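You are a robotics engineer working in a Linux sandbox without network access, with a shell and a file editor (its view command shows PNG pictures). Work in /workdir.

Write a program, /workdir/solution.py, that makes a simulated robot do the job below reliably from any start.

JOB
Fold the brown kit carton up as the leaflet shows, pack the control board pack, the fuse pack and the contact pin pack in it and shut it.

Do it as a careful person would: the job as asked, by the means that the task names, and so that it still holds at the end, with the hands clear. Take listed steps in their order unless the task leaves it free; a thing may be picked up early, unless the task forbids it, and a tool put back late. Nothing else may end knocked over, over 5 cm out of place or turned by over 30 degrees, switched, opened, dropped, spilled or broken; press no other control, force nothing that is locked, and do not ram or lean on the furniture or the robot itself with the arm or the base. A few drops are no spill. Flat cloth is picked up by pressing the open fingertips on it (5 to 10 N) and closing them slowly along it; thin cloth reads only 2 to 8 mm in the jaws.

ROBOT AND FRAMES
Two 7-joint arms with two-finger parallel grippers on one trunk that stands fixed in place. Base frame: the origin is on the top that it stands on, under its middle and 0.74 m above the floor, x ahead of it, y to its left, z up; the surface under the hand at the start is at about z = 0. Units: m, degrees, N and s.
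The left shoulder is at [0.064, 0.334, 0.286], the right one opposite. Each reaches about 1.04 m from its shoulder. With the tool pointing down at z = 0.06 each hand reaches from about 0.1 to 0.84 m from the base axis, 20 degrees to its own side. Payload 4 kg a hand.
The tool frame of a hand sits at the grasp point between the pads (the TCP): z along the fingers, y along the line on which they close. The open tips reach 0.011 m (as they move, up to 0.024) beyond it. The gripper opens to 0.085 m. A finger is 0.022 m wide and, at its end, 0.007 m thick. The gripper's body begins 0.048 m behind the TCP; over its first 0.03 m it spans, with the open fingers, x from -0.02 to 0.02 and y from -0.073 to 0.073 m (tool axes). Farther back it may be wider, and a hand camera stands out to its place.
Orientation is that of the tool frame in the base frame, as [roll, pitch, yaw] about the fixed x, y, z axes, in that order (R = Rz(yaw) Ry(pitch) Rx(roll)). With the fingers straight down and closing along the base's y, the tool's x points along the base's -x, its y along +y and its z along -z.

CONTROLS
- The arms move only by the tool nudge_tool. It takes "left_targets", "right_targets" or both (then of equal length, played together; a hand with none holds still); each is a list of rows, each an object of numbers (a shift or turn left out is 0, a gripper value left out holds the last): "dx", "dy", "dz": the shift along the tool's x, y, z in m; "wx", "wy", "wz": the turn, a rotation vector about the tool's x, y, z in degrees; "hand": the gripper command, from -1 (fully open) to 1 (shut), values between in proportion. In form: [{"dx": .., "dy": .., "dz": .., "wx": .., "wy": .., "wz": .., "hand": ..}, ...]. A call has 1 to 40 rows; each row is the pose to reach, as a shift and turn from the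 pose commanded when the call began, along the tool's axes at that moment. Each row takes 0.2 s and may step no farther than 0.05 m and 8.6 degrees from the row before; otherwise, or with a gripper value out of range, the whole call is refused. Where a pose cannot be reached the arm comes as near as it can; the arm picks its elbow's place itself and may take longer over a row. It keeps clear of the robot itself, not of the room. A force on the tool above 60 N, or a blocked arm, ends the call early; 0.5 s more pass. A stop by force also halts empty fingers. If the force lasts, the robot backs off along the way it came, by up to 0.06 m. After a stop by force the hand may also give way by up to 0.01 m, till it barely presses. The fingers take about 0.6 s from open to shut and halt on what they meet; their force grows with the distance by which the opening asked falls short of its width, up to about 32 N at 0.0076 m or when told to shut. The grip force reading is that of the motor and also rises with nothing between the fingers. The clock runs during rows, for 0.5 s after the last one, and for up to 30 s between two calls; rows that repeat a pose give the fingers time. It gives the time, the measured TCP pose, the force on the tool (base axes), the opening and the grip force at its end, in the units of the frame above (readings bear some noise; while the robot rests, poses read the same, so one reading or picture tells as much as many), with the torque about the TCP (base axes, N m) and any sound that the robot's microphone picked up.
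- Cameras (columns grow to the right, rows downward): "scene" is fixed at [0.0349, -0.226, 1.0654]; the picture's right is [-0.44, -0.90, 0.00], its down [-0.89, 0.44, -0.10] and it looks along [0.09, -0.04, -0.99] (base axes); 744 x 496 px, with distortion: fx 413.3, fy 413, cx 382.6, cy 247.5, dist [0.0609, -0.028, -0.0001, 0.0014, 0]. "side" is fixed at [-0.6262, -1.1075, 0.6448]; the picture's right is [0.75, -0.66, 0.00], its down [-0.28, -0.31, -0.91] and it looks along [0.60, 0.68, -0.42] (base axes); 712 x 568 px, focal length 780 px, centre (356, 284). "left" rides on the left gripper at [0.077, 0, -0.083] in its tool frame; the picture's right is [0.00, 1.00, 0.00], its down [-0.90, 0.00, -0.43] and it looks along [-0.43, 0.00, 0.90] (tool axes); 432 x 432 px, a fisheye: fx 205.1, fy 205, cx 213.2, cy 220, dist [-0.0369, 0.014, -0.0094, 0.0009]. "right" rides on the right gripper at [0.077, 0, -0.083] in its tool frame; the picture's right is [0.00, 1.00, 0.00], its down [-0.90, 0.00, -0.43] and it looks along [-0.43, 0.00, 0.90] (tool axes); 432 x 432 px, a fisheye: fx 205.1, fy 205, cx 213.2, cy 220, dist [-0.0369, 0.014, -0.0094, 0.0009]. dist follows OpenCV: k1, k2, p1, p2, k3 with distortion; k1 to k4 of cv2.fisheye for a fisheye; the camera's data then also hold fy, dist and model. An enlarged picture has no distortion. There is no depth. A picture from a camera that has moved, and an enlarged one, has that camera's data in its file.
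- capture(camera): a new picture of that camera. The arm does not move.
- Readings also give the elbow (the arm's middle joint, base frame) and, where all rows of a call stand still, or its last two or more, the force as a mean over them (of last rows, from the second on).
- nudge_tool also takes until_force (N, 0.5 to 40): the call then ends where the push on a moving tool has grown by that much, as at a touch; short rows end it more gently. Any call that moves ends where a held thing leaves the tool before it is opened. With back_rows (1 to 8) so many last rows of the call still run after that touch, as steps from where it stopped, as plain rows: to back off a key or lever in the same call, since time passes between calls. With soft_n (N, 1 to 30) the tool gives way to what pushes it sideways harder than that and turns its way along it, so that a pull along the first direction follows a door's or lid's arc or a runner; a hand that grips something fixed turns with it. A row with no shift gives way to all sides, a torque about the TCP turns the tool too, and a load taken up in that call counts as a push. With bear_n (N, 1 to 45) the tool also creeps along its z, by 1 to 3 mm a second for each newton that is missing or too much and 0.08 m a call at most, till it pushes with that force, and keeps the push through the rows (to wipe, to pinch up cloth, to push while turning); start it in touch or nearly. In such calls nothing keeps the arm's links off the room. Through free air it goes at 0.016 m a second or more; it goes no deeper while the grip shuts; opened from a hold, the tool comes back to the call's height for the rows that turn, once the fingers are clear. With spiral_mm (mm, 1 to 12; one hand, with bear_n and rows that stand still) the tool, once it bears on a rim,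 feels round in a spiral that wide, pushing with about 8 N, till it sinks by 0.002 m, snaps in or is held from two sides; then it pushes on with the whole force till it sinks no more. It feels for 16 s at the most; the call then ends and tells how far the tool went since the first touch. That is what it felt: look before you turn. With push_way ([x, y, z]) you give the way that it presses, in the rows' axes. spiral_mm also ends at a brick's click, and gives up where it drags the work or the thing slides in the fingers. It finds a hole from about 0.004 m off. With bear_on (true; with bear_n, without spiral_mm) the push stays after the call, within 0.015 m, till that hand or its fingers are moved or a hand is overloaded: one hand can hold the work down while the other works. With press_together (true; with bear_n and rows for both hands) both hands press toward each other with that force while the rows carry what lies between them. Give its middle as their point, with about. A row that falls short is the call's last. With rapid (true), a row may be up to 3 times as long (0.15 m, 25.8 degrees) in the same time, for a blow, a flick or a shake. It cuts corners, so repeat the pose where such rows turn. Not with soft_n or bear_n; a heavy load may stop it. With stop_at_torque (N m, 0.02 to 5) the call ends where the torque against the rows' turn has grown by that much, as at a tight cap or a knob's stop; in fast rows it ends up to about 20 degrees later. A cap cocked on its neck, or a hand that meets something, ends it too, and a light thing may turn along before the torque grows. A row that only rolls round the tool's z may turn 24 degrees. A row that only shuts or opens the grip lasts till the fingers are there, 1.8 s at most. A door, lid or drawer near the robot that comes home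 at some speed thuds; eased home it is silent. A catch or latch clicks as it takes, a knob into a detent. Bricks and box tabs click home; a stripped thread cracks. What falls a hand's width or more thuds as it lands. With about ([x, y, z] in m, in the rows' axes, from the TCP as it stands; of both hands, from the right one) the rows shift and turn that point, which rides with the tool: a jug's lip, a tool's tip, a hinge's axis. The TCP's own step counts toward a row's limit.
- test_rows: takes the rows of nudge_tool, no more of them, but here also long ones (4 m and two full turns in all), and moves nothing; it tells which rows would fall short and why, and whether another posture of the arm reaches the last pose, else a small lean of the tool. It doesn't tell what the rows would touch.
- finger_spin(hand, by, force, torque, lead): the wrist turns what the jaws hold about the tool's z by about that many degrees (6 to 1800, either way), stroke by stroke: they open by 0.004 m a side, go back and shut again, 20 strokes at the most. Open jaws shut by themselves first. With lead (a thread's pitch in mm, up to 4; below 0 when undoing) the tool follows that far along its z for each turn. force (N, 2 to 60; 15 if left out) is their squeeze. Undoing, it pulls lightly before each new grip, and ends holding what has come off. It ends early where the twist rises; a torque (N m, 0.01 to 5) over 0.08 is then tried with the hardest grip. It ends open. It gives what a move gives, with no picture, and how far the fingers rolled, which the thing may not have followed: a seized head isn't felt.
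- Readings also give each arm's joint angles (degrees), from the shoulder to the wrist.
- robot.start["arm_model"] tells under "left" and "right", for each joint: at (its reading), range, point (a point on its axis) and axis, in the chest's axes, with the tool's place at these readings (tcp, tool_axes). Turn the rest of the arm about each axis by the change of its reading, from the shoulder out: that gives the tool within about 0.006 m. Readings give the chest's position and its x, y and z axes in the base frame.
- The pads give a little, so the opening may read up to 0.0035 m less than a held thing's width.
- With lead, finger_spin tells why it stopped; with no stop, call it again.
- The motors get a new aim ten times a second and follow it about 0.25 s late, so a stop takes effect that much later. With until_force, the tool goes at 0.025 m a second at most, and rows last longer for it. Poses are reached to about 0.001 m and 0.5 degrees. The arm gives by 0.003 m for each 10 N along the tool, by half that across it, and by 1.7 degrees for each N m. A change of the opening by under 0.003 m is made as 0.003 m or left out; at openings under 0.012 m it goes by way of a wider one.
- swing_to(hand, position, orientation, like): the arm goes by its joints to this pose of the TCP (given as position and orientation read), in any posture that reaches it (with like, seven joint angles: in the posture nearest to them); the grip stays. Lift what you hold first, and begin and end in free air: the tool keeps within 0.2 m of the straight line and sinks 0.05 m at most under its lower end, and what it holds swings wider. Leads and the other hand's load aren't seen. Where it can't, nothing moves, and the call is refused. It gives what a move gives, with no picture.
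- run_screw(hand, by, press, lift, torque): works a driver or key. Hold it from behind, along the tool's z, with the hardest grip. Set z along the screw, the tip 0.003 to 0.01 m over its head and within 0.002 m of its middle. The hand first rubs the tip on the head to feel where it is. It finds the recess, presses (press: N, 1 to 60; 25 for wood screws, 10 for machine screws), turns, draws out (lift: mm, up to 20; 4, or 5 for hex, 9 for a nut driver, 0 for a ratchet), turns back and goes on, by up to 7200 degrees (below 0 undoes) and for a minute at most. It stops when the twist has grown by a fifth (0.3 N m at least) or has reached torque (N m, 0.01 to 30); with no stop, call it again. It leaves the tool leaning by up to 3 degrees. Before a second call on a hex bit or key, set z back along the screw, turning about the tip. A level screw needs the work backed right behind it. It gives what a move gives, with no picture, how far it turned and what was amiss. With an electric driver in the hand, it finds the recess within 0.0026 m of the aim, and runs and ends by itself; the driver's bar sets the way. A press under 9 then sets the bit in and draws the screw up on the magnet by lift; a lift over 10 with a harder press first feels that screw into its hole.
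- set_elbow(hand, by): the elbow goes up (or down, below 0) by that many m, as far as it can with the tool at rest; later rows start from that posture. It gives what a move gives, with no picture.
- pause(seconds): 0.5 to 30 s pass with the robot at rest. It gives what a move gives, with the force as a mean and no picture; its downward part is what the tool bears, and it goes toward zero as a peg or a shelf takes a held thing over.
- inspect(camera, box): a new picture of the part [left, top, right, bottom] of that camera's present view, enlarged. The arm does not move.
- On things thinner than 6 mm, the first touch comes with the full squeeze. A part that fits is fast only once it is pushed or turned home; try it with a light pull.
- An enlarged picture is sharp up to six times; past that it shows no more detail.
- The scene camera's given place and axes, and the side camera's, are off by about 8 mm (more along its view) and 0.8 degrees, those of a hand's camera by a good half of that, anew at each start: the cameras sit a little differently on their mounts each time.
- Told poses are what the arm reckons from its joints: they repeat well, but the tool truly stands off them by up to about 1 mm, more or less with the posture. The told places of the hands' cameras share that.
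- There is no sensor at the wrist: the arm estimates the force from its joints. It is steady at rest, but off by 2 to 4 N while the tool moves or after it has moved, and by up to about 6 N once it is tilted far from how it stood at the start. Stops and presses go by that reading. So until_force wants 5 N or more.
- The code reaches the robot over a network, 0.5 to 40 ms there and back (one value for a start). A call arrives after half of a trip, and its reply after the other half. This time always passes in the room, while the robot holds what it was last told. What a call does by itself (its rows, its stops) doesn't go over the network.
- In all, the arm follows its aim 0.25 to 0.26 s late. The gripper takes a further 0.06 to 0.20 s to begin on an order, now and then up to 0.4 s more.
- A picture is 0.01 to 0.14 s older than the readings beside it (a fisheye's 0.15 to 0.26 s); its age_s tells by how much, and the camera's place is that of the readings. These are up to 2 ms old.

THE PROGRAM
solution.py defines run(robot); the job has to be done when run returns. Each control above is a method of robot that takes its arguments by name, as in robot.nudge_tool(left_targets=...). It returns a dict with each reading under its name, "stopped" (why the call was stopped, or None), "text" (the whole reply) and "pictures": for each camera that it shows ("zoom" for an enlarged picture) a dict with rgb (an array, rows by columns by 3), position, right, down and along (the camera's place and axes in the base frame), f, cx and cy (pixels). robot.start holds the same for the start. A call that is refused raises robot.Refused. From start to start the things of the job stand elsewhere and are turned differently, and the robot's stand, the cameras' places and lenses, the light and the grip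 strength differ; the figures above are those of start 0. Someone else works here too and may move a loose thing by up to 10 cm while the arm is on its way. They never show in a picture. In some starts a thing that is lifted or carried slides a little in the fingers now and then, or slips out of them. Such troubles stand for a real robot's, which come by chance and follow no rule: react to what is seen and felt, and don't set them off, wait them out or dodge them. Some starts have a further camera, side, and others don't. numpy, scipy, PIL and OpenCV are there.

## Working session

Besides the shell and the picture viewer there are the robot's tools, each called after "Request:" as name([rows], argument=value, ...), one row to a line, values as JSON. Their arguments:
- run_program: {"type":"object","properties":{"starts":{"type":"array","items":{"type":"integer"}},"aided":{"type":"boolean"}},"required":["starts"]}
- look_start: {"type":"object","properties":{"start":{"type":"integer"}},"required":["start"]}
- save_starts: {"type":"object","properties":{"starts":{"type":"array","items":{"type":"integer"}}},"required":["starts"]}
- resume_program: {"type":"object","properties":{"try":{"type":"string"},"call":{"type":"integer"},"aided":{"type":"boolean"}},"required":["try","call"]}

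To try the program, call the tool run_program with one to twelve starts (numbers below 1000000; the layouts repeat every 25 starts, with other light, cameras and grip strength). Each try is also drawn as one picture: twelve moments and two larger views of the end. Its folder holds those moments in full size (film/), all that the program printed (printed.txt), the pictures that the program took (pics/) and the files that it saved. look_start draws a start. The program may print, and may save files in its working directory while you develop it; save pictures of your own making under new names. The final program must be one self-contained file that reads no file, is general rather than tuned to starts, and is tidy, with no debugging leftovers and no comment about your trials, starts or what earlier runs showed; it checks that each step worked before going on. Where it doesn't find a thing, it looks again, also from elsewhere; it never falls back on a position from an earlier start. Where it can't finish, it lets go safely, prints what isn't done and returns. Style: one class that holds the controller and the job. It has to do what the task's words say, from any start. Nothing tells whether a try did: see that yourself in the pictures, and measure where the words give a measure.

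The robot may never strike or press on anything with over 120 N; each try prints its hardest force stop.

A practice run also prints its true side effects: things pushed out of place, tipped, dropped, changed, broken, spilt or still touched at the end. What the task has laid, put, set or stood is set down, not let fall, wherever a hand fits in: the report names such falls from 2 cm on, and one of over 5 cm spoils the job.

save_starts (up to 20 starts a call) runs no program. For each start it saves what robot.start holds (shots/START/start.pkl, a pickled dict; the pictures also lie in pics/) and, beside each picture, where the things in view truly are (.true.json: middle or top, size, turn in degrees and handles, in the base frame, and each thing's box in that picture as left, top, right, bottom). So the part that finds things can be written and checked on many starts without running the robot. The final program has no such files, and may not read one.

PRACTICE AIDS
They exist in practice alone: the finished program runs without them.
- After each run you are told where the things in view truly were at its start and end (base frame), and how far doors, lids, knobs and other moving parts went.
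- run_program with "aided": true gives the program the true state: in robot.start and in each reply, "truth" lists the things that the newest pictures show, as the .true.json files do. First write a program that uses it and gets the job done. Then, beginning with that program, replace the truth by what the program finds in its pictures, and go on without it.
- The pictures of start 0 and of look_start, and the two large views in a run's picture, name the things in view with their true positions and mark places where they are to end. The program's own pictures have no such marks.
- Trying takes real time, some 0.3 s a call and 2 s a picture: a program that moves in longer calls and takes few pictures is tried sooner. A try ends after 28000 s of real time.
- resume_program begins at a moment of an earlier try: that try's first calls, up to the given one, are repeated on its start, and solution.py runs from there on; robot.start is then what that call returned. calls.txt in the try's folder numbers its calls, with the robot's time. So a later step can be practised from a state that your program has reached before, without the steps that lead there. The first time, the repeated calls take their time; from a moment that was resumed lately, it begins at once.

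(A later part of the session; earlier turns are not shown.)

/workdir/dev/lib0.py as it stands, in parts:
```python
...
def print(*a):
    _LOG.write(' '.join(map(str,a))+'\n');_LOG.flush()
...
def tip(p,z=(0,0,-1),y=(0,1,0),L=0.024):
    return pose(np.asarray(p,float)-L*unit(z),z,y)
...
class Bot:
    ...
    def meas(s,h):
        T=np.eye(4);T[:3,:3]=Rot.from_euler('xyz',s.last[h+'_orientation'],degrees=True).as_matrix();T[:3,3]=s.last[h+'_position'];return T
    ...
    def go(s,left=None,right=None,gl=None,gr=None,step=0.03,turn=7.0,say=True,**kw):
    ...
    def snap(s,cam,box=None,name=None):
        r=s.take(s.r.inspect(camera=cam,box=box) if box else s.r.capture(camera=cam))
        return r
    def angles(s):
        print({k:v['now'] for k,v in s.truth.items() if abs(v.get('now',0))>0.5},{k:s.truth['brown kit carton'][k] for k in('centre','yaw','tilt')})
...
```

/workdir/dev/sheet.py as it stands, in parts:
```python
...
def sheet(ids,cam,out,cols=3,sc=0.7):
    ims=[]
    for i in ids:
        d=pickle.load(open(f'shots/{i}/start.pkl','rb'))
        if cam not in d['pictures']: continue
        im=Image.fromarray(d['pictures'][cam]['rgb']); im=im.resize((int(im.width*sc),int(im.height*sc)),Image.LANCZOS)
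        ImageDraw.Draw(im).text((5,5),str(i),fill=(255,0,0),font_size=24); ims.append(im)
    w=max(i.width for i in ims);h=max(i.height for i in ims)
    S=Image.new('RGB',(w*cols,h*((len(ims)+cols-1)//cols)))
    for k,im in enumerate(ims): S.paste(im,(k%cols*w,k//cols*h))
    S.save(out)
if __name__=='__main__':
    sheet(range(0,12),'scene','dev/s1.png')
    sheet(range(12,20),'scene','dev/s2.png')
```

Request:
run_program(starts=[5], aided=true)

```text
start 5: the program ran to its end; ended at 87 s after 31 calls; force stops 0; side effects: kit is still touched; picture: runs/009_start5/film.png
truly, at the start (base frame, m): brown kit carton middle [0.224, -0.134, 0.002], turned -3.0 degrees; control board pack middle [0.197, 0.263, 0.01], turned 39.0 degrees; brown kit carton inside top [0.224, -0.132, 0.003], turned -3.0 degrees; fuse pack middle [0.318, 0.268, 0.009], turned -61.0 degrees; contact pin pack middle [0.278, -0.442, 0.009], turned 5.0 degrees; brown kit carton right lid wing middle [0.34, 0.059, 0.002], turned to 0.0 degrees (shut 90.0, open 0.0); brown kit carton right back ear middle [0.344, -0.04, 0.002], turned to 0.0 degrees (shut 90.0, open 0.0); brown kit carton right front ear middle [0.333, -0.243, 0.002], turned to -0.0 degrees (shut 90.0, open 0.0); brown kit carton right side middle [0.339, -0.14, 0.002], turned to 0.0 degrees (shut 90.0, open 0.0); brown kit carton lid middle [0.234, 0.062, 0.002], turned to 0.0 degrees (shut 90.0, open 0.0); brown kit carton back wall middle [0.229, -0.034, 0.002], turned to -0.0 degrees (shut 90.0, open 0.0); brown kit carton lid flap middle [0.239, 0.153, 0.002], turned to 0.0 degrees (shut 90.0, open 0.0); brown kit carton inner wall middle [0.215, -0.289, 0.002], turned to 0.0 degrees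 (shut 90.0, open 0.0); brown kit carton wall top middle [0.217, -0.262, 0.002], turned to -0.0 degrees (shut 90.0, open 0.0); brown kit carton front wall middle [0.218, -0.235, 0.002], turned to -0.0 degrees (shut 90.0, open 0.0); brown kit carton left lid wing middle [0.129, 0.071, 0.002], turned to 0.0 degrees (shut 90.0, open 0.0)
truly, at the end (base frame, m): brown kit carton middle [0.223, -0.136, 0.002], turned -3.0 degrees; control board pack middle [0.197, 0.263, 0.01], turned 39.0 degrees; brown kit carton inside top [0.223, -0.134, 0.003], turned -3.0 degrees; fuse pack middle [0.318, 0.268, 0.009], turned -61.0 degrees; contact pin pack middle [0.278, -0.442, 0.009], turned 5.0 degrees; brown kit carton right side middle [0.316, -0.141, 0.026], turned to 85.7 degrees (shut 90.0, open 0.0); brown kit carton left side middle [0.107, -0.13, 0.002], turned to 0.1 degrees (shut 90.0, open 0.0); brown kit carton back wall middle [0.228, -0.035, 0.002], turned to 0.1 degrees (shut 90.0, open 0.0); brown kit carton right back ear middle [0.338, -0.048, 0.024], turned to -38.0 degrees (shut 90.0, open 0.0); brown kit carton right front ear middle [0.329, -0.238, 0.024], turned to -37.9 degrees (shut 90.0, open 0.0); brown kit carton left back ear middle [0.113, -0.03, 0.002], turned to 0.2 degrees (shut 90.0, open 0.0); brown kit carton front wall middle [0.217, -0.237, 0.002], turned to -0.0 degrees (shut 90.0, open 0.0); brown kit carton left front ear middle [0.102, -0.232, 0.002], turned to -0.0 degrees (shut 90.0, open 0.0); brown kit carton wall top middle [0.216, -0.264, 0.002], turned to -0.0 degrees (shut 90.0, open 0.0); brown kit carton inner wall middle [0.214, -0.291, 0.002], turned to -0.0 degrees (shut 90.0, open 0.0); brown kit carton lid middle [0.234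, 0.06, 0.002], turned to -0.1 degrees (shut 90.0, open 0.0)
truly, parts that move: brown kit carton right lid wing turns from 90 (shut) to 0 (open) degrees: 0 at the start, 0 to 0 on the way, 0 at the end; brown kit carton right back ear turns from 90 (shut) to 0 (open) degrees: 0 at the start, -78.9 to 0.1 on the way, -38 at the end; brown kit carton right front ear turns from 90 (shut) to 0 (open) degrees: -0 at the start, -78.9 to -0 on the way, -37.9 at the end; brown kit carton right side turns from 90 (shut) to 0 (open) degrees: 0 at the start, 0 to 161.5 on the way, 85.7 at the end; brown kit carton lid turns from 90 (shut) to 0 (open) degrees: 0 at the start, -0.1 to 0 on the way, -0.1 at the end; brown kit carton back wall turns from 90 (shut) to 0 (open) degrees: -0 at the start, -0 to 0.2 on the way, 0.1 at the end; brown kit carton lid flap turns from 90 (shut) to 0 (open) degrees: 0 at the start, 0 to 0 on the way, 0 at the end; brown kit carton inner wall turns from 90 (shut) to 0 (open) degrees: 0 at the start, 0 to 0 on the way, -0 at the end
```

```bash
cd /workdir; cat $(ls -d runs/* | tail -1)/log.txt
```

```text
t3.0 l tip [ 0.1892 -0.12    0.1001] err [-0.8 -0.1  0.1] F [-0.3, 0.0, -0.8] w 0.0  
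t3.0 r tip [ 0.3817 -0.14    0.1004] err [-0.2  0.1  0.4] F [-0.7, 0.6, -0.7] w 0.0  
t4.1 l tip [ 0.1899 -0.1205  0.0199] err [-0.1 -0.5 -0.1] F [-0.6, 0.0, -0.3] w 0.0  
t5.8 l tip [ 0.1899 -0.1207  0.0027] err [-0.1 -0.5 12.6] F [-3.1, 6.9, 27.7] w 0.0  
t8.5 r tip [ 0.3814 -0.1438 -0.0001] err [-0.4 -0.2  0.1] F [-0.4, 0.6, 0.5] w 0.0  
t14.2 r tip [ 0.3535 -0.1428  0.0392] err [ 6.  -1.   4.3] F [11.4, -3.1, 6.5] w 0.0  
{'right side': 53.9} {'centre': [0.222, -0.135, 0.001], 'yaw': -3.0, 'tilt': 0}
t16.2 r tip [ 0.379  -0.1426  0.0134] err [-0.8  0.9 -0.1] F [0.8, 1.2, -1.0] w 0.0  
{'right side': 23.0} {'centre': [0.222, -0.135, 0.002], 'yaw': -3.0, 'tilt': 0}
t19.7 r tip [ 0.328  -0.1407  0.0432] err [0.5 0.1 0.7] F [3.4, -0.3, 0.0] w 0.0  
{'right side': 87.6} {'centre': [0.222, -0.135, 0.002], 'yaw': -3.0, 'tilt': 0}
t21.7 r tip [ 0.3683 -0.1427  0.0168] err [ 0.2  0.2 -0.4] F [-0.3, 0.6, 0.1] w 0.0  
{'right side': 43.1} {'centre': [0.222, -0.135, 0.002], 'yaw': -3.0, 'tilt': 0}
t26.0 r tip [ 0.3135 -0.1396  0.0411] err [0.1 0.4 0.6] F [1.9, -0.5, 0.9] w 0.0  
{'right side': 107.6} {'centre': [0.222, -0.135, 0.002], 'yaw': -3.0, 'tilt': 0}
t28.4 r tip [ 0.3677 -0.1426  0.0171] err [-0.4  0.3 -0.1] F [0.2, -0.3, -0.4] w 0.0  
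{'right side': 54.1} {'centre': [0.222, -0.135, 0.002], 'yaw': -3.0, 'tilt': 0}
t33.5 r tip [ 0.301  -0.1387  0.0347] err [0.2 0.6 0.8] F [3.6, -0.9, 1.8] w 0.0  
{'right side': 127.4} {'centre': [0.222, -0.135, 0.001], 'yaw': -3.0, 'tilt': 0}
t36.3 r tip [ 0.3678 -0.1424  0.0167] err [-0.4  0.4 -0.5] F [-0.3, 0.4, -0.3] w 0.0  
{'right side': 65.0} {'centre': [0.222, -0.135, 0.002], 'yaw': -3.0, 'tilt': 0}
t42.3 r tip [ 0.2934 -0.1387  0.0271] err [2.  0.1 3.8] F [4.6, 0.3, 9.2] w 0.0  
{'right back ear': -15.5, 'right front ear': -15.5, 'right side': 142.5} {'centre': [0.222, -0.135, 0.001], 'yaw': -3.0, 'tilt': 0}
t45.4 r tip [ 0.3674 -0.1431  0.0167] err [-0.8 -0.3 -0.5] F [0.4, 1.5, 0.6] w 0.0  
{'right back ear': -3.6, 'right front ear': -3.6, 'right side': 74.7} {'centre': [0.222, -0.135, 0.002], 'yaw': -3.0, 'tilt': 0}
t52.4 r tip [ 0.2864 -0.1381  0.0152] err [1.1 0.3 8.6] F [3.2, -3.2, 24.9] w 0.0  
{'right back ear': -78.9, 'right front ear': -78.9, 'right side': 161.5} {'centre': [0.223, -0.136, 0.001], 'yaw': -3.0, 'tilt': 0}
t56.1 r tip [ 0.3689 -0.1426  0.0137] err [-1.2  0.3  0.3] F [-0.5, 1.1, -0.4] w 0.0  
{'right back ear': -38.0, 'right front ear': -38.0, 'right side': 85.7} {'centre': [0.223, -0.136, 0.002], 'yaw': -3.0, 'tilt': 0}
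{'right back ear': -38.0, 'right front ear': -37.9, 'right side': 85.7} {'centre': [0.223, -0.136, 0.002], 'yaw': -3.0, 'tilt': 0}
```

```bash
cd /workdir
cat > dev/common.py <<'E'
import json,pickle,glob,numpy as np,cv2
def start(i): return pickle.load(open(f'/workdir/shots/{i}/start.pkl','rb'))
def truth(i):
    T={}
    for f in glob.glob(f'/workdir/shots/{i}/pics/*.true.json'):
        for t in json.load(open(f))['things']: T[t['name'].replace('brown kit carton ','')]=t
    return T
def load(path):
    c=json.load(open(path+'.json')); c['rgb']=cv2.imread(path+'.png')[:,:,::-1].copy(); return c
def project(c,P):
    P=np.asarray(P,float); R=np.array([c['right'],c['down'],c['along']]); q=(P-np.array(c['position']))@R.T
    z=np.maximum(q[...,2],1e-6); x=q[...,0]/z; y=q[...,1]/z; d=c.get('dist')
    if c.get('model')=='fisheye':
        r=np.hypot(q[...,0],q[...,1]); t=np.arctan2(r,q[...,2]); t2=t*t
        s=t*(1+t2*(d[0]+t2*(d[1]+t2*(d[2]+t2*d[3]))))/np.maximum(r,1e-9); x=q[...,0]*s; y=q[...,1]*s
    elif d is not None:
        r2=x*x+y*y; k=1+r2*(d[0]+r2*(d[1]+r2*d[4])); x,y=x*k+2*d[2]*x*y+d[3]*(r2+2*x*x),y*k+d[2]*(r2+2*y*y)+2*d[3]*x*y
    return np.stack([c['cx']+c['f']*x,c['cy']+c.get('fy',c['f'])*y],-1)
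def ortho(c,x0,x1,y0,y1,res,z=0.0,M=None):
    # picture: up = +x, left = +y
    X,Y=np.meshgrid(np.arange(x1,x0,-res),np.arange(y1,y0,-res),indexing='ij')
    P=np.stack([X,Y,np.full_like(X,z)],-1)
    if M is not None: P=P@M[:3,:3].T+M[:3,3]
    uv=project(c,P).astype(np.float32)
    return cv2.remap(c['rgb'],uv[...,0],uv[...,1],cv2.INTER_CUBIC)
E
python3 - <<'E'
import sys; sys.path.insert(0,'dev')
from common import *
ims=[]
for i in list(range(25))+[25,50,26,51]:
    T=truth(i); d=start(i)
    f=lambda n:(' '.join('%6.3f'%v for v in T[n]['centre'][:2])+' %5d'%T[n]['yaw']) if n in T else ' '*19
    print('%3d'%i,f('brown kit carton'),'|',f('leaflet'),'|',f('clipboard'),'|','side' in d['pictures'],d['pictures']['scene']['rgb'].shape[:2],d['pictures']['scene']['f'],d['pictures']['left']['rgb'].shape[:2],d['pictures']['left']['f'],d['pictures']['left'].get('model'))
    if i<25:
        im=ortho(d['pictures']['scene'],-0.2,0.6,-0.8,0.8,0.004)
        for x in (0.1,0.2,0.3,0.4): cv2.line(im,(0,int((0.6-x)/0.004)),(400,int((0.6-x)/0.004)),(255,255,0),1) if x in(0.2,0.4) else None
        cv2.putText(im,str(i),(5,25),0,0.8,(255,0,0),2); ims.append(im)
ims+=[ims[0]*0]*3
cv2.imwrite('dev/s1.png',np.vstack([np.hstack(ims[k:k+4]) for k in range(0,28,4)])[:,:,::-1])
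E
```

```text
  0  0.041 -0.162   162 |  0.388 -0.327  -109 |  0.460  0.230   -87 | True (496, 744) 413.3 (432, 432) 205.1 fisheye
  1  0.161  0.152     4 |                     |                     | True (496, 744) 573.8 (432, 432) 205.1 fisheye
  2  0.137 -0.155   174 |  0.431 -0.336   -94 |  0.460  0.230   -87 | True (496, 744) 675.1 (432, 432) 205.1 fisheye
  3  0.081  0.158   -11 |                     |                     | True (496, 744) 675.1 (432, 432) 205.1 fisheye
  4  0.196  0.115  -168 |  0.468  0.193   -94 |  0.460  0.630   -87 | True (496, 744) 476.6 (432, 432) 205.1 fisheye
  5  0.224 -0.134    -3 |                     |                     | True (496, 744) 584.9 (432, 432) 205.1 fisheye
  6  0.150 -0.149   171 |  0.465 -0.230   -90 |  0.460  0.230   -87 | True (496, 744) 489.1 (432, 432) 205.1 fisheye
  7  0.193 -0.024   -37 |                     |                     | True (496, 744) 523.2 (432, 432) 205.1 fisheye
  8  0.102 -0.155  -174 |  0.386 -0.165   -77 |  0.460  0.230   -87 | True (496, 744) 675.1 (432, 432) 205.1 fisheye
  9  0.247 -0.140     1 |                     |                     | True (496, 744) 425.4 (432, 432) 205.1 fisheye
 10  0.034 -0.142  -177 |  0.330 -0.131   -93 |  0.360  0.230   -87 | True (496, 744) 577.5 (432, 432) 205.1 fisheye
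 11  0.151 -0.158   177 |  0.382 -0.256   -92 |  0.460  0.230   -87 | True (496, 744) 552.6 (432, 432) 205.1 fisheye
 12  0.135  0.155     9 |                     |                     | True (496, 744) 561.3 (432, 432) 205.1 fisheye
 13  0.077 -0.156   171 |  0.480 -0.316   -87 |                     | True (496, 744) 654.6 (432, 432) 205.1 fisheye
 14  0.109  0.172   -14 |                     |                     | True (496, 744) 405.3 (432, 432) 205.1 fisheye
 15  0.126  0.147    -4 |                     |                     | True (496, 744) 441.7 (432, 432) 205.1 fisheye
 16  0.233 -0.298    14 |                     |                     | True (496, 744) 675.1 (432, 432) 205.1 fisheye
 17  0.057 -0.159   -14 |                     |                     | True (496, 744) 552.6 (432, 432) 205.1 fisheye
 18  0.094  0.144     5 |                     |                     | True (496, 744) 662.8 (432, 432) 205.1 fisheye
 19  0.051 -0.160  -163 |  0.395 -0.202  -102 |                     | True (496, 744) 675.1 (432, 432) 205.1 fisheye
 20  0.087 -0.152   176 |  0.349 -0.143   -83 |  0.410  0.280   -87 | True (496, 744) 596.9 (432, 432) 205.1 fisheye
 21  0.143 -0.172     3 |                     |                     | True (496, 744) 424.3 (432, 432) 205.1 fisheye
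 22  0.070 -0.162  -162 |  0.396 -0.150   -75 |  0.460  0.230   -87 | True (496, 744) 437.0 (432, 432) 205.1 fisheye
 23  0.176  0.120    26 |                     |                     | True (496, 744) 540.0 (432, 432) 205.1 fisheye
 24  0.267 -0.297     0 |                     |                     | True (496, 744) 549.7 (432, 432) 205.1 fisheye
 25  0.041 -0.162   162 |  0.388 -0.327  -109 |  0.460  0.230   -87 | True (496, 744) 572.5 (432, 432) 205.1 fisheye
 50  0.041 -0.162   162 |  0.388 -0.327  -109 |  0.460  0.230   -87 | True (496, 744) 529.9 (432, 432) 205.1 fisheye
 26  0.161  0.152     4 |                     |                     | True (496, 744) 560.8 (432, 432) 205.1 fisheye
 51  0.161  0.152     4 |                     |                     | True (496, 744) 675.1 (432, 432) 205.1 fisheye
```

View /workdir/dev/s1.png

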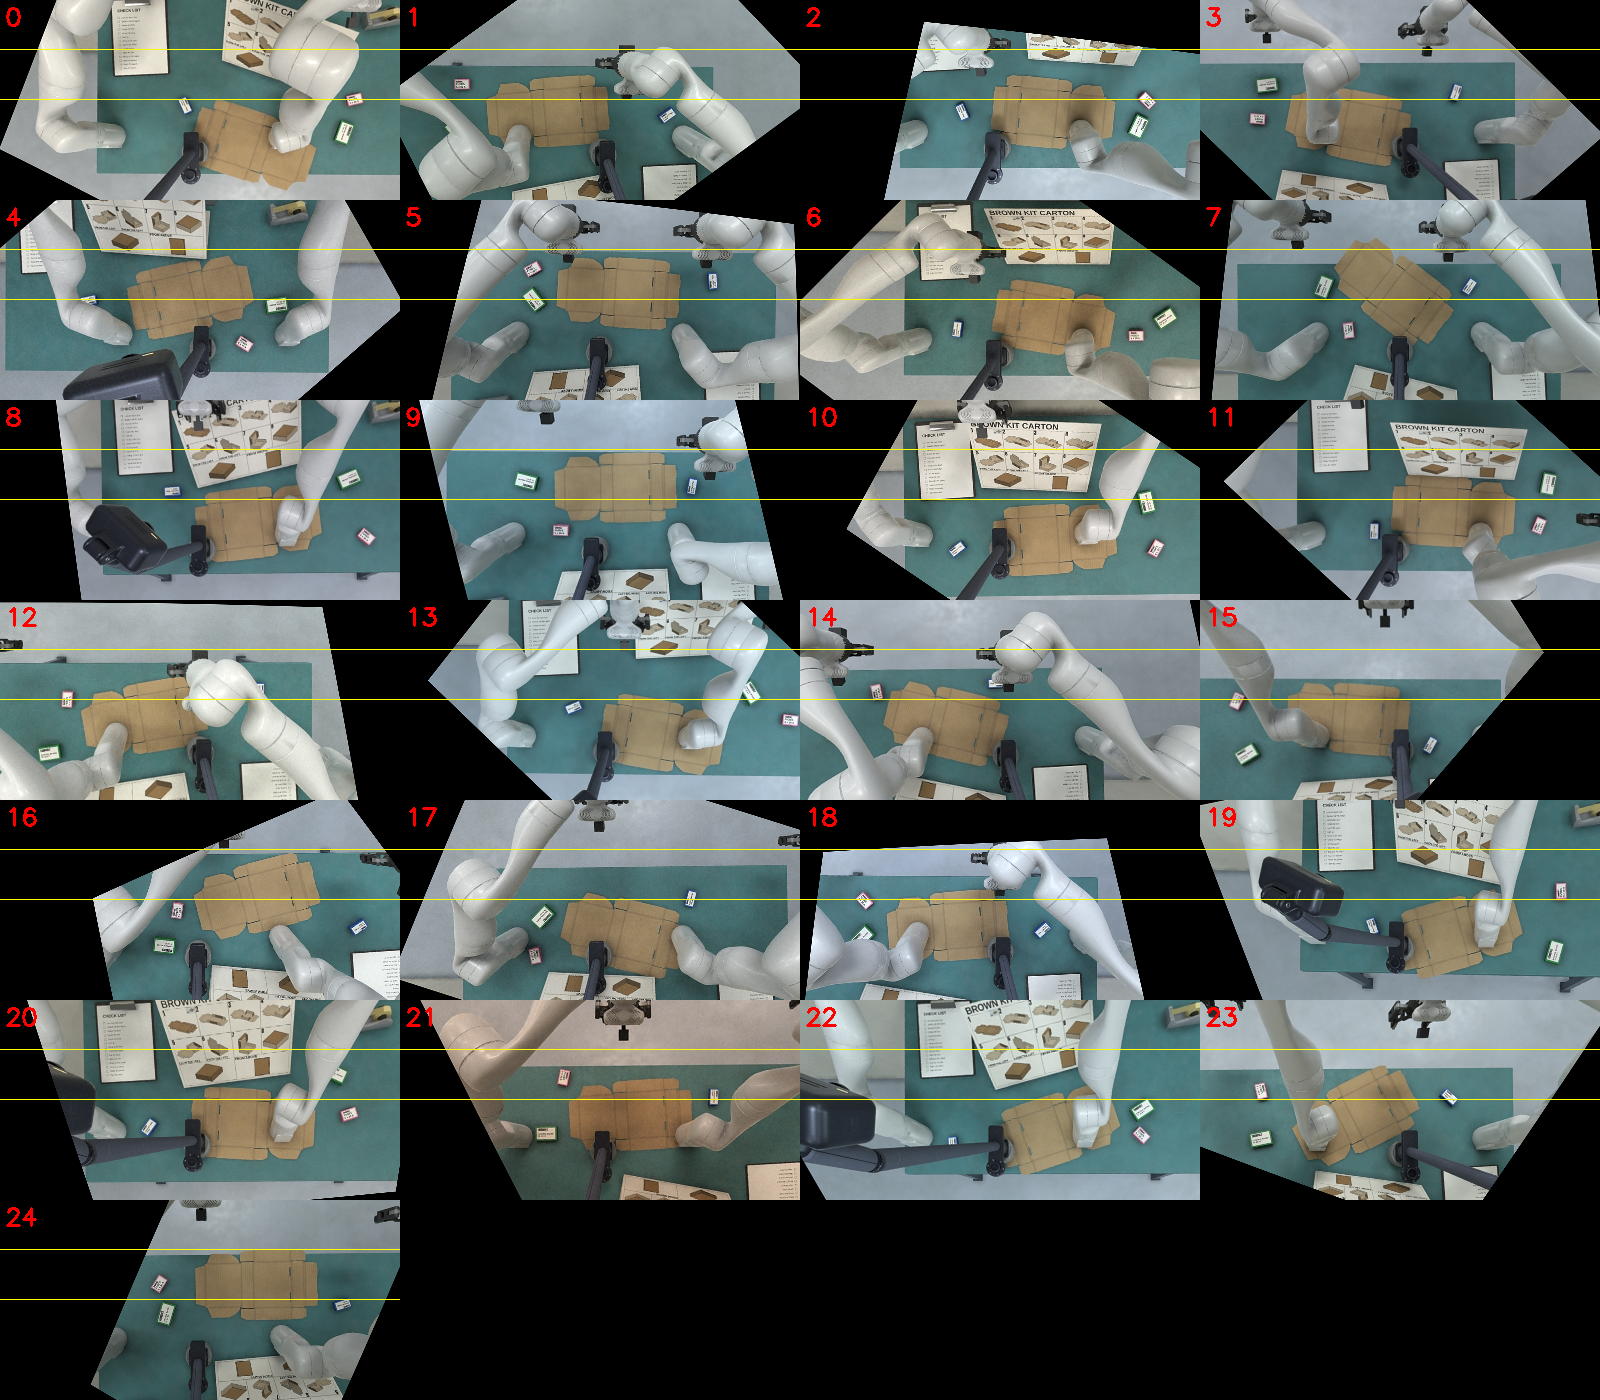

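```bash
cd /workdir
python3 - <<'E'
import sys; sys.path.insert(0,'dev')
from common import *
from collections import defaultdict
acc=defaultdict(list)
for i in range(25):
    T=truth(i); c=np.array(T['brown kit carton']['centre'][:2])
    far=[n for n in T if 'pivot' in T[n]]
    if len(far)<4: continue
    a=np.radians(T['brown kit carton']['yaw'])
    # refine yaw with axial panels
    pts=[(np.array(T[n]['pivot'][:2])-c) for n in far if n in('lid','lid flap','inner wall','wall top','front wall','back wall')]+[(np.array(T[n]['centre'][:2])-c) for n in far if n in('lid','lid flap','inner wall','wall top','front wall','back wall')]
    R=np.array([[np.cos(a),np.sin(a)],[-np.sin(a),np.cos(a)]])
    if pts:
        q=np.array(pts)@R.T; a-=(q[:,0]@q[:,1])/(q[:,1]@q[:,1]); R=np.array([[np.cos(a),np.sin(a)],[-np.sin(a),np.cos(a)]])
    for n in far:
        for k in('pivot','centre'): acc[n,k].append(R@(np.array(T[n][k][:2])-c))
        if 'handles' in T[n]: acc[n,'h'].append(R@(np.array(T[n]['handles'][0][:2])-c))
for n in sorted({k[0] for k in acc}): print('%-16s'%n,len(acc[n,'pivot']),*[(k,np.round(np.mean(acc[n,k],0)*1000,1).tolist()) for k in('pivot','centre','h') if acc[n,k]])
E
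cat > dev/e1.py <<'E'
def run(robot):
    b=Bot(robot)
    c=robot.start['pictures']['scene']
    def px(P):
        q=(np.array(P)-c['position'])@np.array([c['right'],c['down'],c['along']]).T
        return c['cx']+c['f']*q[0]/q[2],c['cy']+c['f']*q[1]/q[2]
    for x in (0.19,0.34):
        for y in (-0.40,-0.25,-0.08):
            u,v=px((x,y,0)); b.snap('scene',[int(u-72),int(v-56),int(u+72),int(v+56)])
    c=robot.start['pictures']['side']
    for P,w in (((0,0,0.1),110),((0,0,0.5),300),(b.meas('right')[:3,3]+[0,0,0.1],110),(b.meas('left')[:3,3]+[0,0,0.1],110)):
        u,v=px(P)
        try: b.snap('side',[int(max(0,u-w)),int(max(0,v-w)),int(min(711,u+w)),int(min(567,v+w))])
        except Exception as e: print(e)
E
cat dev/lib0.py dev/e1.py > solution.py
```

```text
back wall        12 ('pivot', [0.1, 76.7]) ('centre', [0.0, 100.8])
front wall       17 ('pivot', [-0.1, -76.8]) ('centre', [0.0, -100.8])
inner wall       15 ('pivot', [0.0, -131.2]) ('centre', [0.0, -155.2]) ('h', [0.1, -170.8])
left back ear    10 ('pivot', [-116.1, 73.3]) ('centre', [-115.2, 100.3]) ('h', [-105.7, 120.8])
left front ear   13 ('pivot', [-116.4, -73.2]) ('centre', [-115.7, -102.4]) ('h', [-105.7, -125.1])
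left lid wing    9 ('pivot', [-86.8, 196.5]) ('centre', [-105.2, 199.5]) ('h', [-118.9, 210.2])
left side        11 ('pivot', [-91.5, 0.1]) ('centre', [-115.6, -0.0])
lid              9 ('pivot', [0.1, 124.5]) ('centre', [-0.1, 196.1])
lid flap         7 ('pivot', [0.0, 267.6]) ('centre', [0.1, 287.2]) ('h', [0.2, 299.5])
right back ear   13 ('pivot', [116.3, 73.3]) ('centre', [115.5, 100.3]) ('h', [111.2, 120.8])
right front ear  15 ('pivot', [116.3, -73.1]) ('centre', [115.5, -102.3]) ('h', [111.4, -125.0])
right lid wing   13 ('pivot', [87.0, 196.2]) ('centre', [105.3, 199.4]) ('h', [119.0, 210.4])
right side       15 ('pivot', [91.7, 0.1]) ('centre', [115.7, 0.1])
wall top         17 ('pivot', [-0.1, -124.7]) ('centre', [0.1, -128.2])
```

Request:
run_program(starts=[24], aided=true)

```text
start 24: the program ran to its end; ended at 0 s after 10 calls; force stops 0; side effects: none; picture: runs/010_start24/film.png
truly, at the start (base frame, m): brown kit carton middle [0.267, -0.297, 0.002], turned 0.0 degrees; control board pack middle [0.16, 0.127, 0.01], turned -17.0 degrees; brown kit carton inside top [0.267, -0.295, 0.003], turned 0.0 degrees; fuse pack middle [0.277, 0.152, 0.009], turned -33.0 degrees; contact pin pack middle [0.186, -0.57, 0.009], turned 107.0 degrees; brown kit carton right lid wing middle [0.372, -0.097, 0.002], turned to 0.0 degrees (shut 90.0, open 0.0); brown kit carton right front ear middle [0.383, -0.399, 0.002], turned to -0.0 degrees (shut 90.0, open 0.0); brown kit carton right back ear middle [0.382, -0.196, 0.002], turned to 0.0 degrees (shut 90.0, open 0.0); brown kit carton inner wall middle [0.268, -0.452, 0.002], turned to 0.0 degrees (shut 90.0, open 0.0); brown kit carton wall top middle [0.268, -0.425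, 0.002], turned to -0.0 degrees (shut 90.0, open 0.0); brown kit carton front wall middle [0.268, -0.398, 0.002], turned to -0.0 degrees (shut 90.0, open 0.0); brown kit carton lid flap middle [0.266, -0.01, 0.002], turned to 0.0 degrees (shut 90.0, open 0.0); brown kit carton lid middle [0.266, -0.101, 0.002], turned to 0.0 degrees (shut 90.0, open 0.0); brown kit carton right side middle [0.383, -0.296, 0.002], turned to 0.0 degrees (shut 90.0, open 0.0)
truly, at the end (base frame, m): brown kit carton middle [0.267, -0.297, 0.002], turned 0.0 degrees; control board pack middle [0.16, 0.127, 0.01], turned -17.0 degrees; brown kit carton inside top [0.267, -0.295, 0.003], turned 0.0 degrees; fuse pack middle [0.277, 0.152, 0.009], turned -33.0 degrees; contact pin pack middle [0.186, -0.57, 0.009], turned 107.0 degrees; brown kit carton right lid wing middle [0.372, -0.097, 0.002], turned to 0.0 degrees (shut 90.0, open 0.0); brown kit carton right front ear middle [0.383, -0.399, 0.002], turned to -0.0 degrees (shut 90.0, open 0.0); brown kit carton right back ear middle [0.382, -0.196, 0.002], turned to 0.0 degrees (shut 90.0, open 0.0); brown kit carton inner wall middle [0.268, -0.452, 0.002], turned to 0.0 degrees (shut 90.0, open 0.0); brown kit carton wall top middle [0.268, -0.425, 0.002], turned to -0.0 degrees (shut 90.0, open 0.0); brown kit carton front wall middle [0.268, -0.398, 0.002], turned to -0.0 degrees (shut 90.0, open 0.0); brown kit carton lid flap middle [0.266, -0.01, 0.002], turned to 0.0 degrees (shut 90.0, open 0.0); brown kit carton lid middle [0.266, -0.101, 0.002], turned to 0.0 degrees (shut 90.0, open 0.0); brown kit carton right side middle [0.383, -0.296, 0.002], turned to 0.0 degrees (shut 90.0, open 0.0)
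truly, parts that move: brown kit carton right lid wing turns from 90 (shut) to 0 (open) degrees: 0 at the start, 0 to 0 on the way, 0 at the end; brown kit carton right front ear turns from 90 (shut) to 0 (open) degrees: -0 at the start, -0 to -0 on the way, -0 at the end; brown kit carton right back ear turns from 90 (shut) to 0 (open) degrees: 0 at the start, 0 to 0 on the way, 0 at the end; brown kit carton inner wall turns from 90 (shut) to 0 (open) degrees: 0 at the start, 0 to 0 on the way, 0 at the end; brown kit carton wall top turns from 90 (shut) to 0 (open) degrees: -0 at the start, -0 to -0 on the way, -0 at the end; brown kit carton front wall turns from 90 (shut) to 0 (open) degrees: -0 at the start, -0 to -0 on the way, -0 at the end; brown kit carton lid flap turns from 90 (shut) to 0 (open) degrees: 0 at the start, 0 to 0 on the way, 0 at the end; brown kit carton lid turns from 90 (shut) to 0 (open) degrees: 0 at the start, 0 to 0 on the way, 0 at the end
```

```bash
cd /workdir; D=$(ls -d runs/* | tail -1); cat $D/log.txt; python3 - $D <<'E'
import sys; sys.path.insert(0,'dev')
from common import *
D=sys.argv[1]
fs=sorted(glob.glob(D+'/pics/*zoom.png')); print(fs)
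acc=0;W=0
for f in fs[:6]:
    c=load(f[:-4]); im=ortho(c,0.11,0.43,-0.51,0.04,0.0004,0.003).astype(float)
    c2=dict(c); h,w=c['rgb'].shape[:2]; yy,xx=np.mgrid[:h,:w]; m=np.minimum(np.minimum(yy,h-1-yy),np.minimum(xx,w-1-xx)).astype(np.float32); c2['rgb']=m**2
    wt=np.maximum(ortho(c2,0.11,0.43,-0.51,0.04,0.0004,0.003),0)[...,None]
    acc=acc+im*wt;W=W+wt
im=(acc/np.maximum(W,1e-6)).astype(np.uint8); cv2.imwrite('dev/blank.png',im[:,:,::-1])
ims=[cv2.resize(cv2.imread(f),(500,500)) for f in fs[6:]]+[cv2.resize(cv2.imread(D+'/pics/000_side.png'),(626,500))]
cv2.imwrite('dev/s2.png',np.hstack(ims))
E
```

```text
['runs/010_start24/pics/001_zoom.png', 'runs/010_start24/pics/002_zoom.png', 'runs/010_start24/pics/003_zoom.png', 'runs/010_start24/pics/004_zoom.png', 'runs/010_start24/pics/005_zoom.png', 'runs/010_start24/pics/006_zoom.png', 'runs/010_start24/pics/007_zoom.png', 'runs/010_start24/pics/008_zoom.png', 'runs/010_start24/pics/009_zoom.png', 'runs/010_start24/pics/010_zoom.png']
```

View /workdir/dev/blank.png

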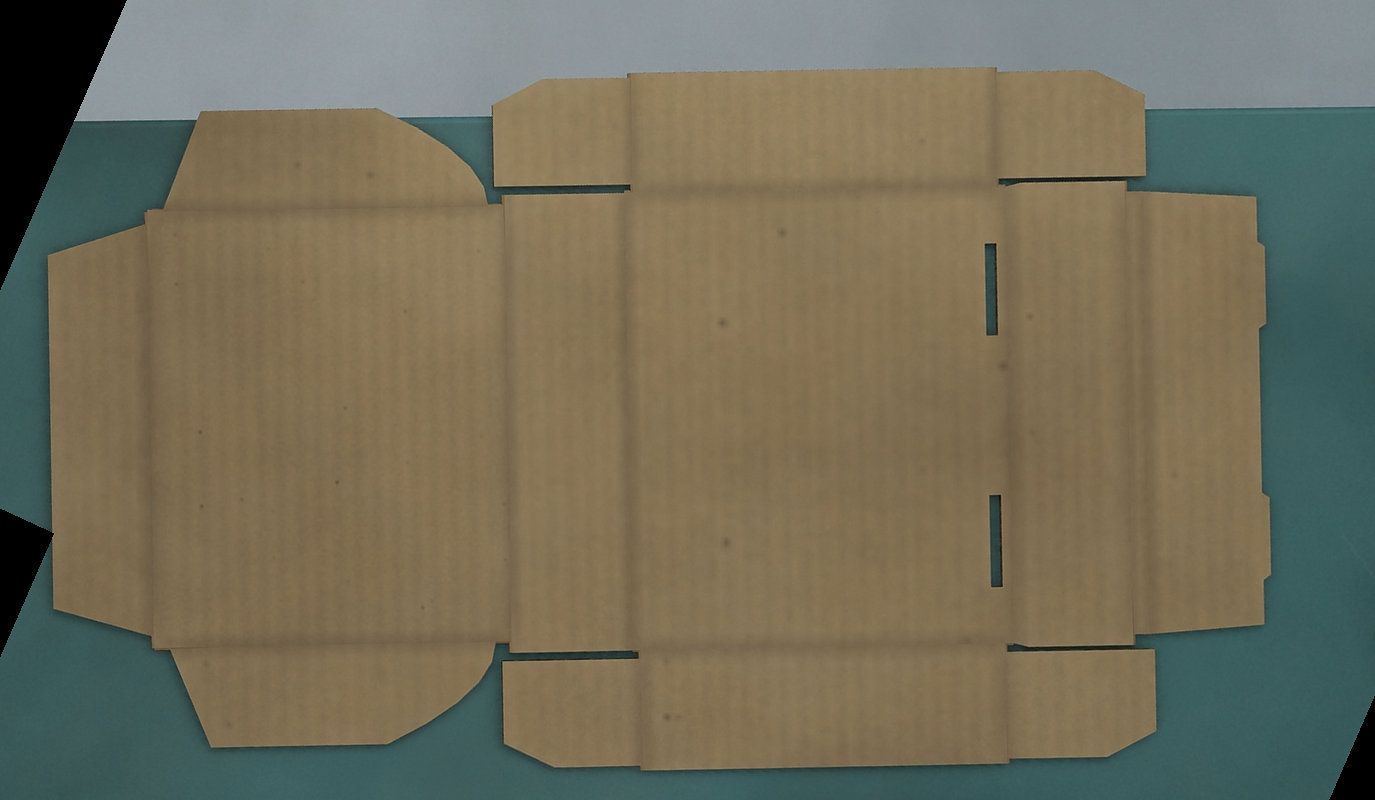

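View /workdir/dev/s2.png

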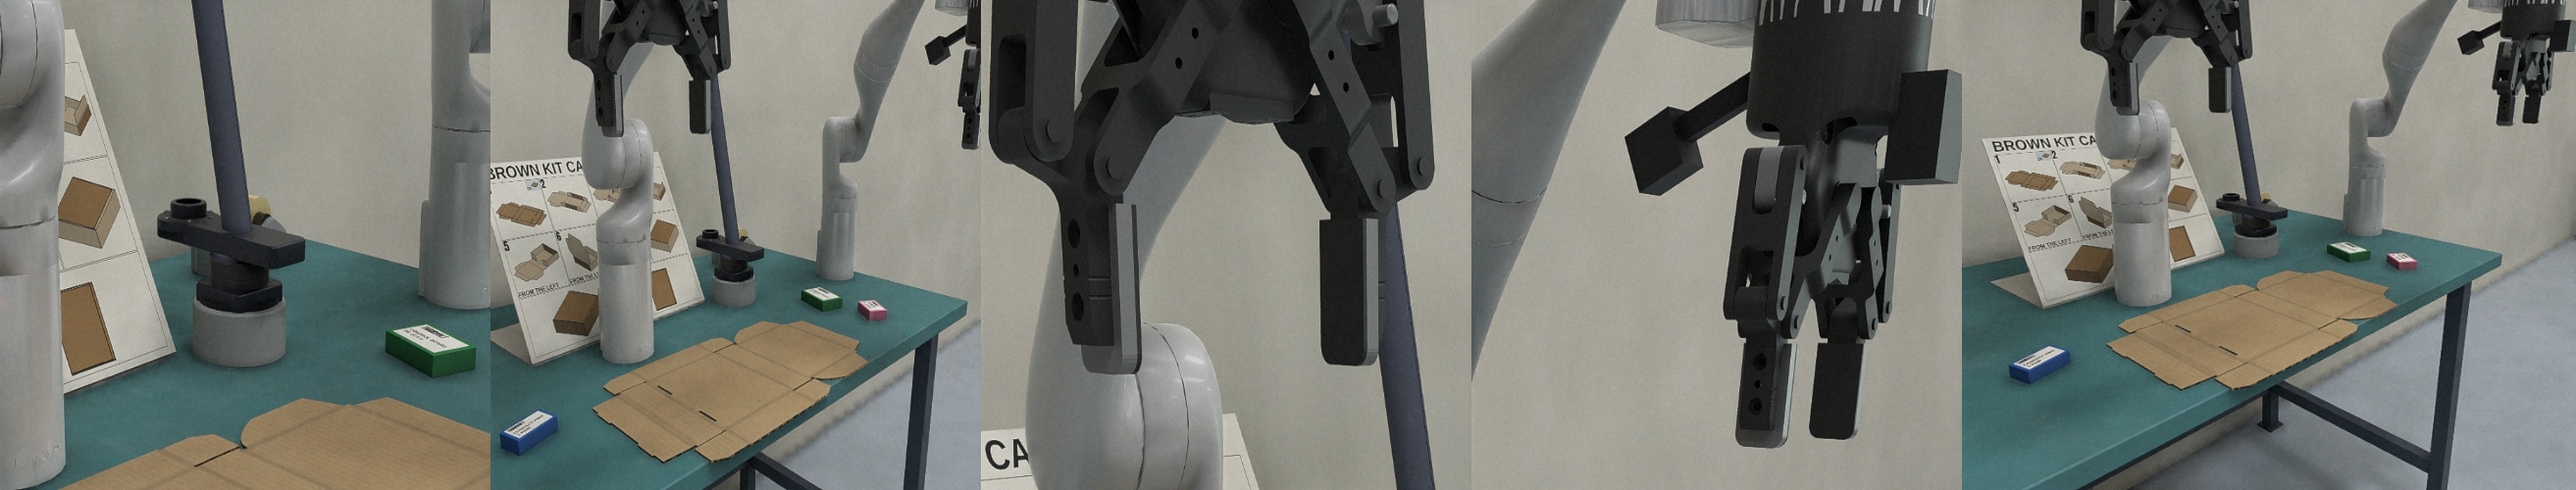

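```bash
cd /workdir
cat > dev/e1.py <<'E'
def run(robot):
    b=Bot(robot)
    ez=np.array([0,0,1.])
    Z=(-0.2,-0.1,-1)
    r=b.go(left=[tip((0.3,0.0,0.33),Z),tip((0.10,-0.12,0.3),Z),tip((0.10,-0.12,0.02),Z)],gl=1)
    r=b.go(left=tip((0.10,-0.12,-0.002),Z),step=0.005)
    r=b.go(left=tip((0.13,-0.12,-0.002),Z),step=0.005)
    b.snap('scene');b.angles()
    r=b.go(left=tip((0.13,-0.15,-0.002),Z),step=0.005)
    b.snap('scene');b.angles()
    r=b.go(left=tip((0.13,-0.15,0.05),Z))
    Z=(0.0,0.0,-1)
    r=b.go(left=[tip((0.16,0.02,0.05),Z),tip((0.19,0.02,0.004),Z)])
    for x in (0.21,0.22,0.23,0.24):
        r=b.go(left=[tip((x,0.02,0.004),Z)]*2,step=0.004)
    b.snap('scene');print(b.truth['leaflet'])
    r=b.go(left=[tip((0.17,0.02,0.02),Z),tip((0.17,0.1,0.3),Z),tip((0.3,0.45,0.35),Z)])
    Z=(-0.3,0.3,-1)
    r=b.go(right=[tip((0.3,-0.3,0.35),Z),tip((0.2,0.1,0.3),Z),tip((0.001,0.183,0.15),Z),tip((0.001,0.183,0.03),Z)],gr=1)
    r=b.go(right=tip((0.001,0.183,0.016),Z),step=0.004)
    for y in (0.14,0.10,0.08,0.06):
        r=b.go(right=tip((0.001,y,0.016),Z),step=0.006)
        b.snap('scene');print(b.truth['contact pin pack']['centre'])
E
cat dev/lib0.py dev/e1.py > solution.py
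```

```text
(no output)
```

Request:
run_program(starts=[10], aided=true)

```text
start 10: the program ran to its end; ended at 39 s after 24 calls; force stops 0; side effects: none; picture: runs/011_start10/film.png
truly, at the start (base frame, m): brown kit carton middle [0.034, -0.142, 0.002], turned -177.0 degrees; control board pack middle [0.175, -0.568, 0.01], turned 13.0 degrees; brown kit carton inside top [0.034, -0.144, 0.003], turned -177.0 degrees; fuse pack middle [-0.006, -0.602, 0.009], turned -30.0 degrees; contact pin pack middle [0.001, 0.183, 0.009], turned -53.0 degrees; leaflet middle [0.33, -0.131, 0.133], turned -93.0 degrees; tape dispenser middle [0.43, -0.73, 0.036], turned -80.0 degrees; clipboard middle [0.36, 0.23, 0.009], turned -87.0 degrees; brown kit carton left front ear middle [0.144, -0.034, 0.002], turned to -0.0 degrees (shut 90.0, open 0.0); brown kit carton left side middle [0.149, -0.136, 0.002], turned to 0.0 degrees (shut 90.0, open 0.0); brown kit carton left back ear middle [0.154, -0.236, 0.002], turned to 0.0 degrees (shut 90.0, open 0.0); brown kit carton left lid wing middle [0.148, -0.336, 0.002], turned to 0.0 degrees (shut 90.0, open 0.0)
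truly, at the end (base frame, m): brown kit carton middle [0.057, -0.164, 0.002], turned -180.0 degrees; control board pack middle [0.175, -0.568, 0.01], turned 13.0 degrees; brown kit carton inside top [0.057, -0.165, 0.003], turned -180.0 degrees; fuse pack middle [-0.006, -0.602, 0.009], turned -30.0 degrees; contact pin pack middle [0.001, 0.183, 0.009], turned -53.0 degrees; leaflet middle [0.335, -0.132, 0.133], turned -94.0 degrees; brown kit carton left side middle [0.173, -0.163, 0.002], turned to 0.1 degrees (shut 90.0, open 0.0); brown kit carton left front ear middle [0.172, -0.06, 0.002], turned to 0.0 degrees (shut 90.0, open 0.0); brown kit carton left back ear middle [0.173, -0.263, 0.002], turned to 0.1 degrees (shut 90.0, open 0.0); brown kit carton front wall middle [0.056, -0.063, 0.002], turned to 0.0 degrees (shut 90.0, open 0.0); brown kit carton wall top middle [0.056, -0.035, 0.002], turned to -0.0 degrees (shut 90.0, open 0.0); brown kit carton inner wall middle [0.056, -0.008, 0.002], turned to -0.0 degrees (shut 90.0, open 0.0); brown kit carton back wall middle [0.058, -0.264, 0.002], turned to 0.0 degrees (shut 90.0, open 0.0); brown kit carton left lid wing middle [0.164, -0.362, 0.002], turned to 0.1 degrees (shut 90.0, open 0.0); brown kit carton right side middle [-0.059, -0.164, 0.002], turned to 0.1 degrees (shut 90.0, open 0.0); brown kit carton lid middle [0.058, -0.36, 0.002], turned to -0.0 degrees (shut 90.0, open 0.0)
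truly, parts that move: brown kit carton left front ear turns from 90 (shut) to 0 (open) degrees: -0 at the start, -0 to -0 on the way, 0 at the end; brown kit carton left side turns from 90 (shut) to 0 (open) degrees: 0 at the start, 0 to 0.1 on the way, 0.1 at the end; brown kit carton left back ear turns from 90 (shut) to 0 (open) degrees: 0 at the start, 0 to 0.1 on the way, 0.1 at the end; brown kit carton left lid wing turns from 90 (shut) to 0 (open) degrees: 0 at the start, 0 to 0.1 on the way, 0.1 at the end; brown kit carton front wall turns from 90 (shut) to 0 (open) degrees: -0 at the start, -0 to -0 on the way, 0 at the end; brown kit carton wall top turns from 90 (shut) to 0 (open) degrees: -0 at the start, -0 to -0 on the way, -0 at the end; brown kit carton back wall turns from 90 (shut) to 0 (open) degrees: -0 at the start, -0 to -0 on the way, 0 at the end; brown kit carton inner wall turns from 90 (shut) to 0 (open) degrees: 0 at the start, 0 to 0 on the way, -0 at the end
```

```bash
cd /workdir; cat $(ls -d runs/* | tail -1)/log.txt
```

```text
t5.0 l tip [ 0.1002 -0.1197  0.0196] err [ 0.2  0.3 -0.4] F [-1.7, 1.2, 0.4] w 0.0  
t6.5 l tip [ 0.0997 -0.1203  0.0048] err [-0.4 -0.3  6.8] F [-0.1, 4.5, 15.8] w 0.0  
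t8.2 l tip [ 0.1262 -0.1224  0.0048] err [-3.7 -2.3  6.8] F [-7.0, 0.2, 15.9] w 0.0  
{} {'centre': [0.054, -0.142, 0.002], 'yaw': -179.0, 'tilt': 0}
t9.9 l tip [ 0.1306 -0.1497  0.0048] err [0.5 0.3 6.8] F [0.1, 5.3, 14.4] w 0.0  
{} {'centre': [0.057, -0.163, 0.002], 'yaw': -180.0, 'tilt': 0}
t10.8 l tip [ 0.1293 -0.1499  0.0499] err [-0.7  0.1 -0.1] F [0.3, 1.0, -0.7] w 0.0  
t12.9 l tip [0.19   0.0197 0.0035] err [ 0.2 -0.3 -0.5] F [-1.2, 0.4, 1.1] w 0.0  
t14.6 l tip [0.2098 0.0194 0.0039] err [-0.1 -0.6 -0.1] F [-0.6, -0.1, 2.1] w 0.0  
t15.9 l tip [0.22   0.0191 0.0039] err [ 0.1 -0.9 -0.1] F [-2.1, -0.3, -1.6] w 0.0  
t17.2 l tip [0.2298 0.0197 0.0041] err [-0.1 -0.3  0.1] F [-1.3, 0.6, 0.7] w 0.0  
t18.5 l tip [0.2395 0.0194 0.0043] err [-0.4 -0.6  0.3] F [-3.1, -0.1, 0.3] w 0.0  
{'name': 'leaflet', 'centre': [0.335, -0.132, 0.133], 'size': [0.42, 0.193, 0.265], 'yaw': -94.0, 'tilt': 0, 'foot_top_z': [0.0, 0.265]}
t24.4 l tip [0.3001 0.45   0.3494] err [ 0.1  0.  -0.6] F [-3.0, 0.4, 0.1] w 0.0  
t30.8 r tip [0.2234 0.0089 0.3105] err [ 222.4 -174.2  280.5] F [-0.7, -0.1, -1.3] w 0.0  ['right hand out of reach, approached as far as the arm can: row 22 (row 22: joint 6, 7 at its end (1 is at the shoulder); short by 0.006 m and 0.0 degrees)']
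t32.1 r tip [0.223  0.0092 0.297 ] err [ 222.  -173.9  281. ] F [-0.2, 0.6, 0.9] w 0.0  
t34.2 r tip [ 0.2231 -0.0342  0.2964] err [ 222.1 -174.3  280.4] F [-0.1, 0.3, -1.8] w 0.0  
[0.001, 0.183, 0.009]
t36.2 r tip [ 0.223  -0.0743  0.2964] err [ 222.  -174.4  280.4] F [0.9, 0.1, -2.1] w 0.0  
[0.001, 0.183, 0.009]
t37.5 r tip [ 0.2236 -0.094   0.2966] err [ 222.6 -174.1  280.6] F [0.4, -0.2, -1.7] w 0.0  
[0.001, 0.183, 0.009]
t38.8 r tip [ 0.2228 -0.1144  0.2964] err [ 221.8 -174.5  280.4] F [1.0, 0.1, -0.6] w 0.0  
[0.001, 0.183, 0.009]
```

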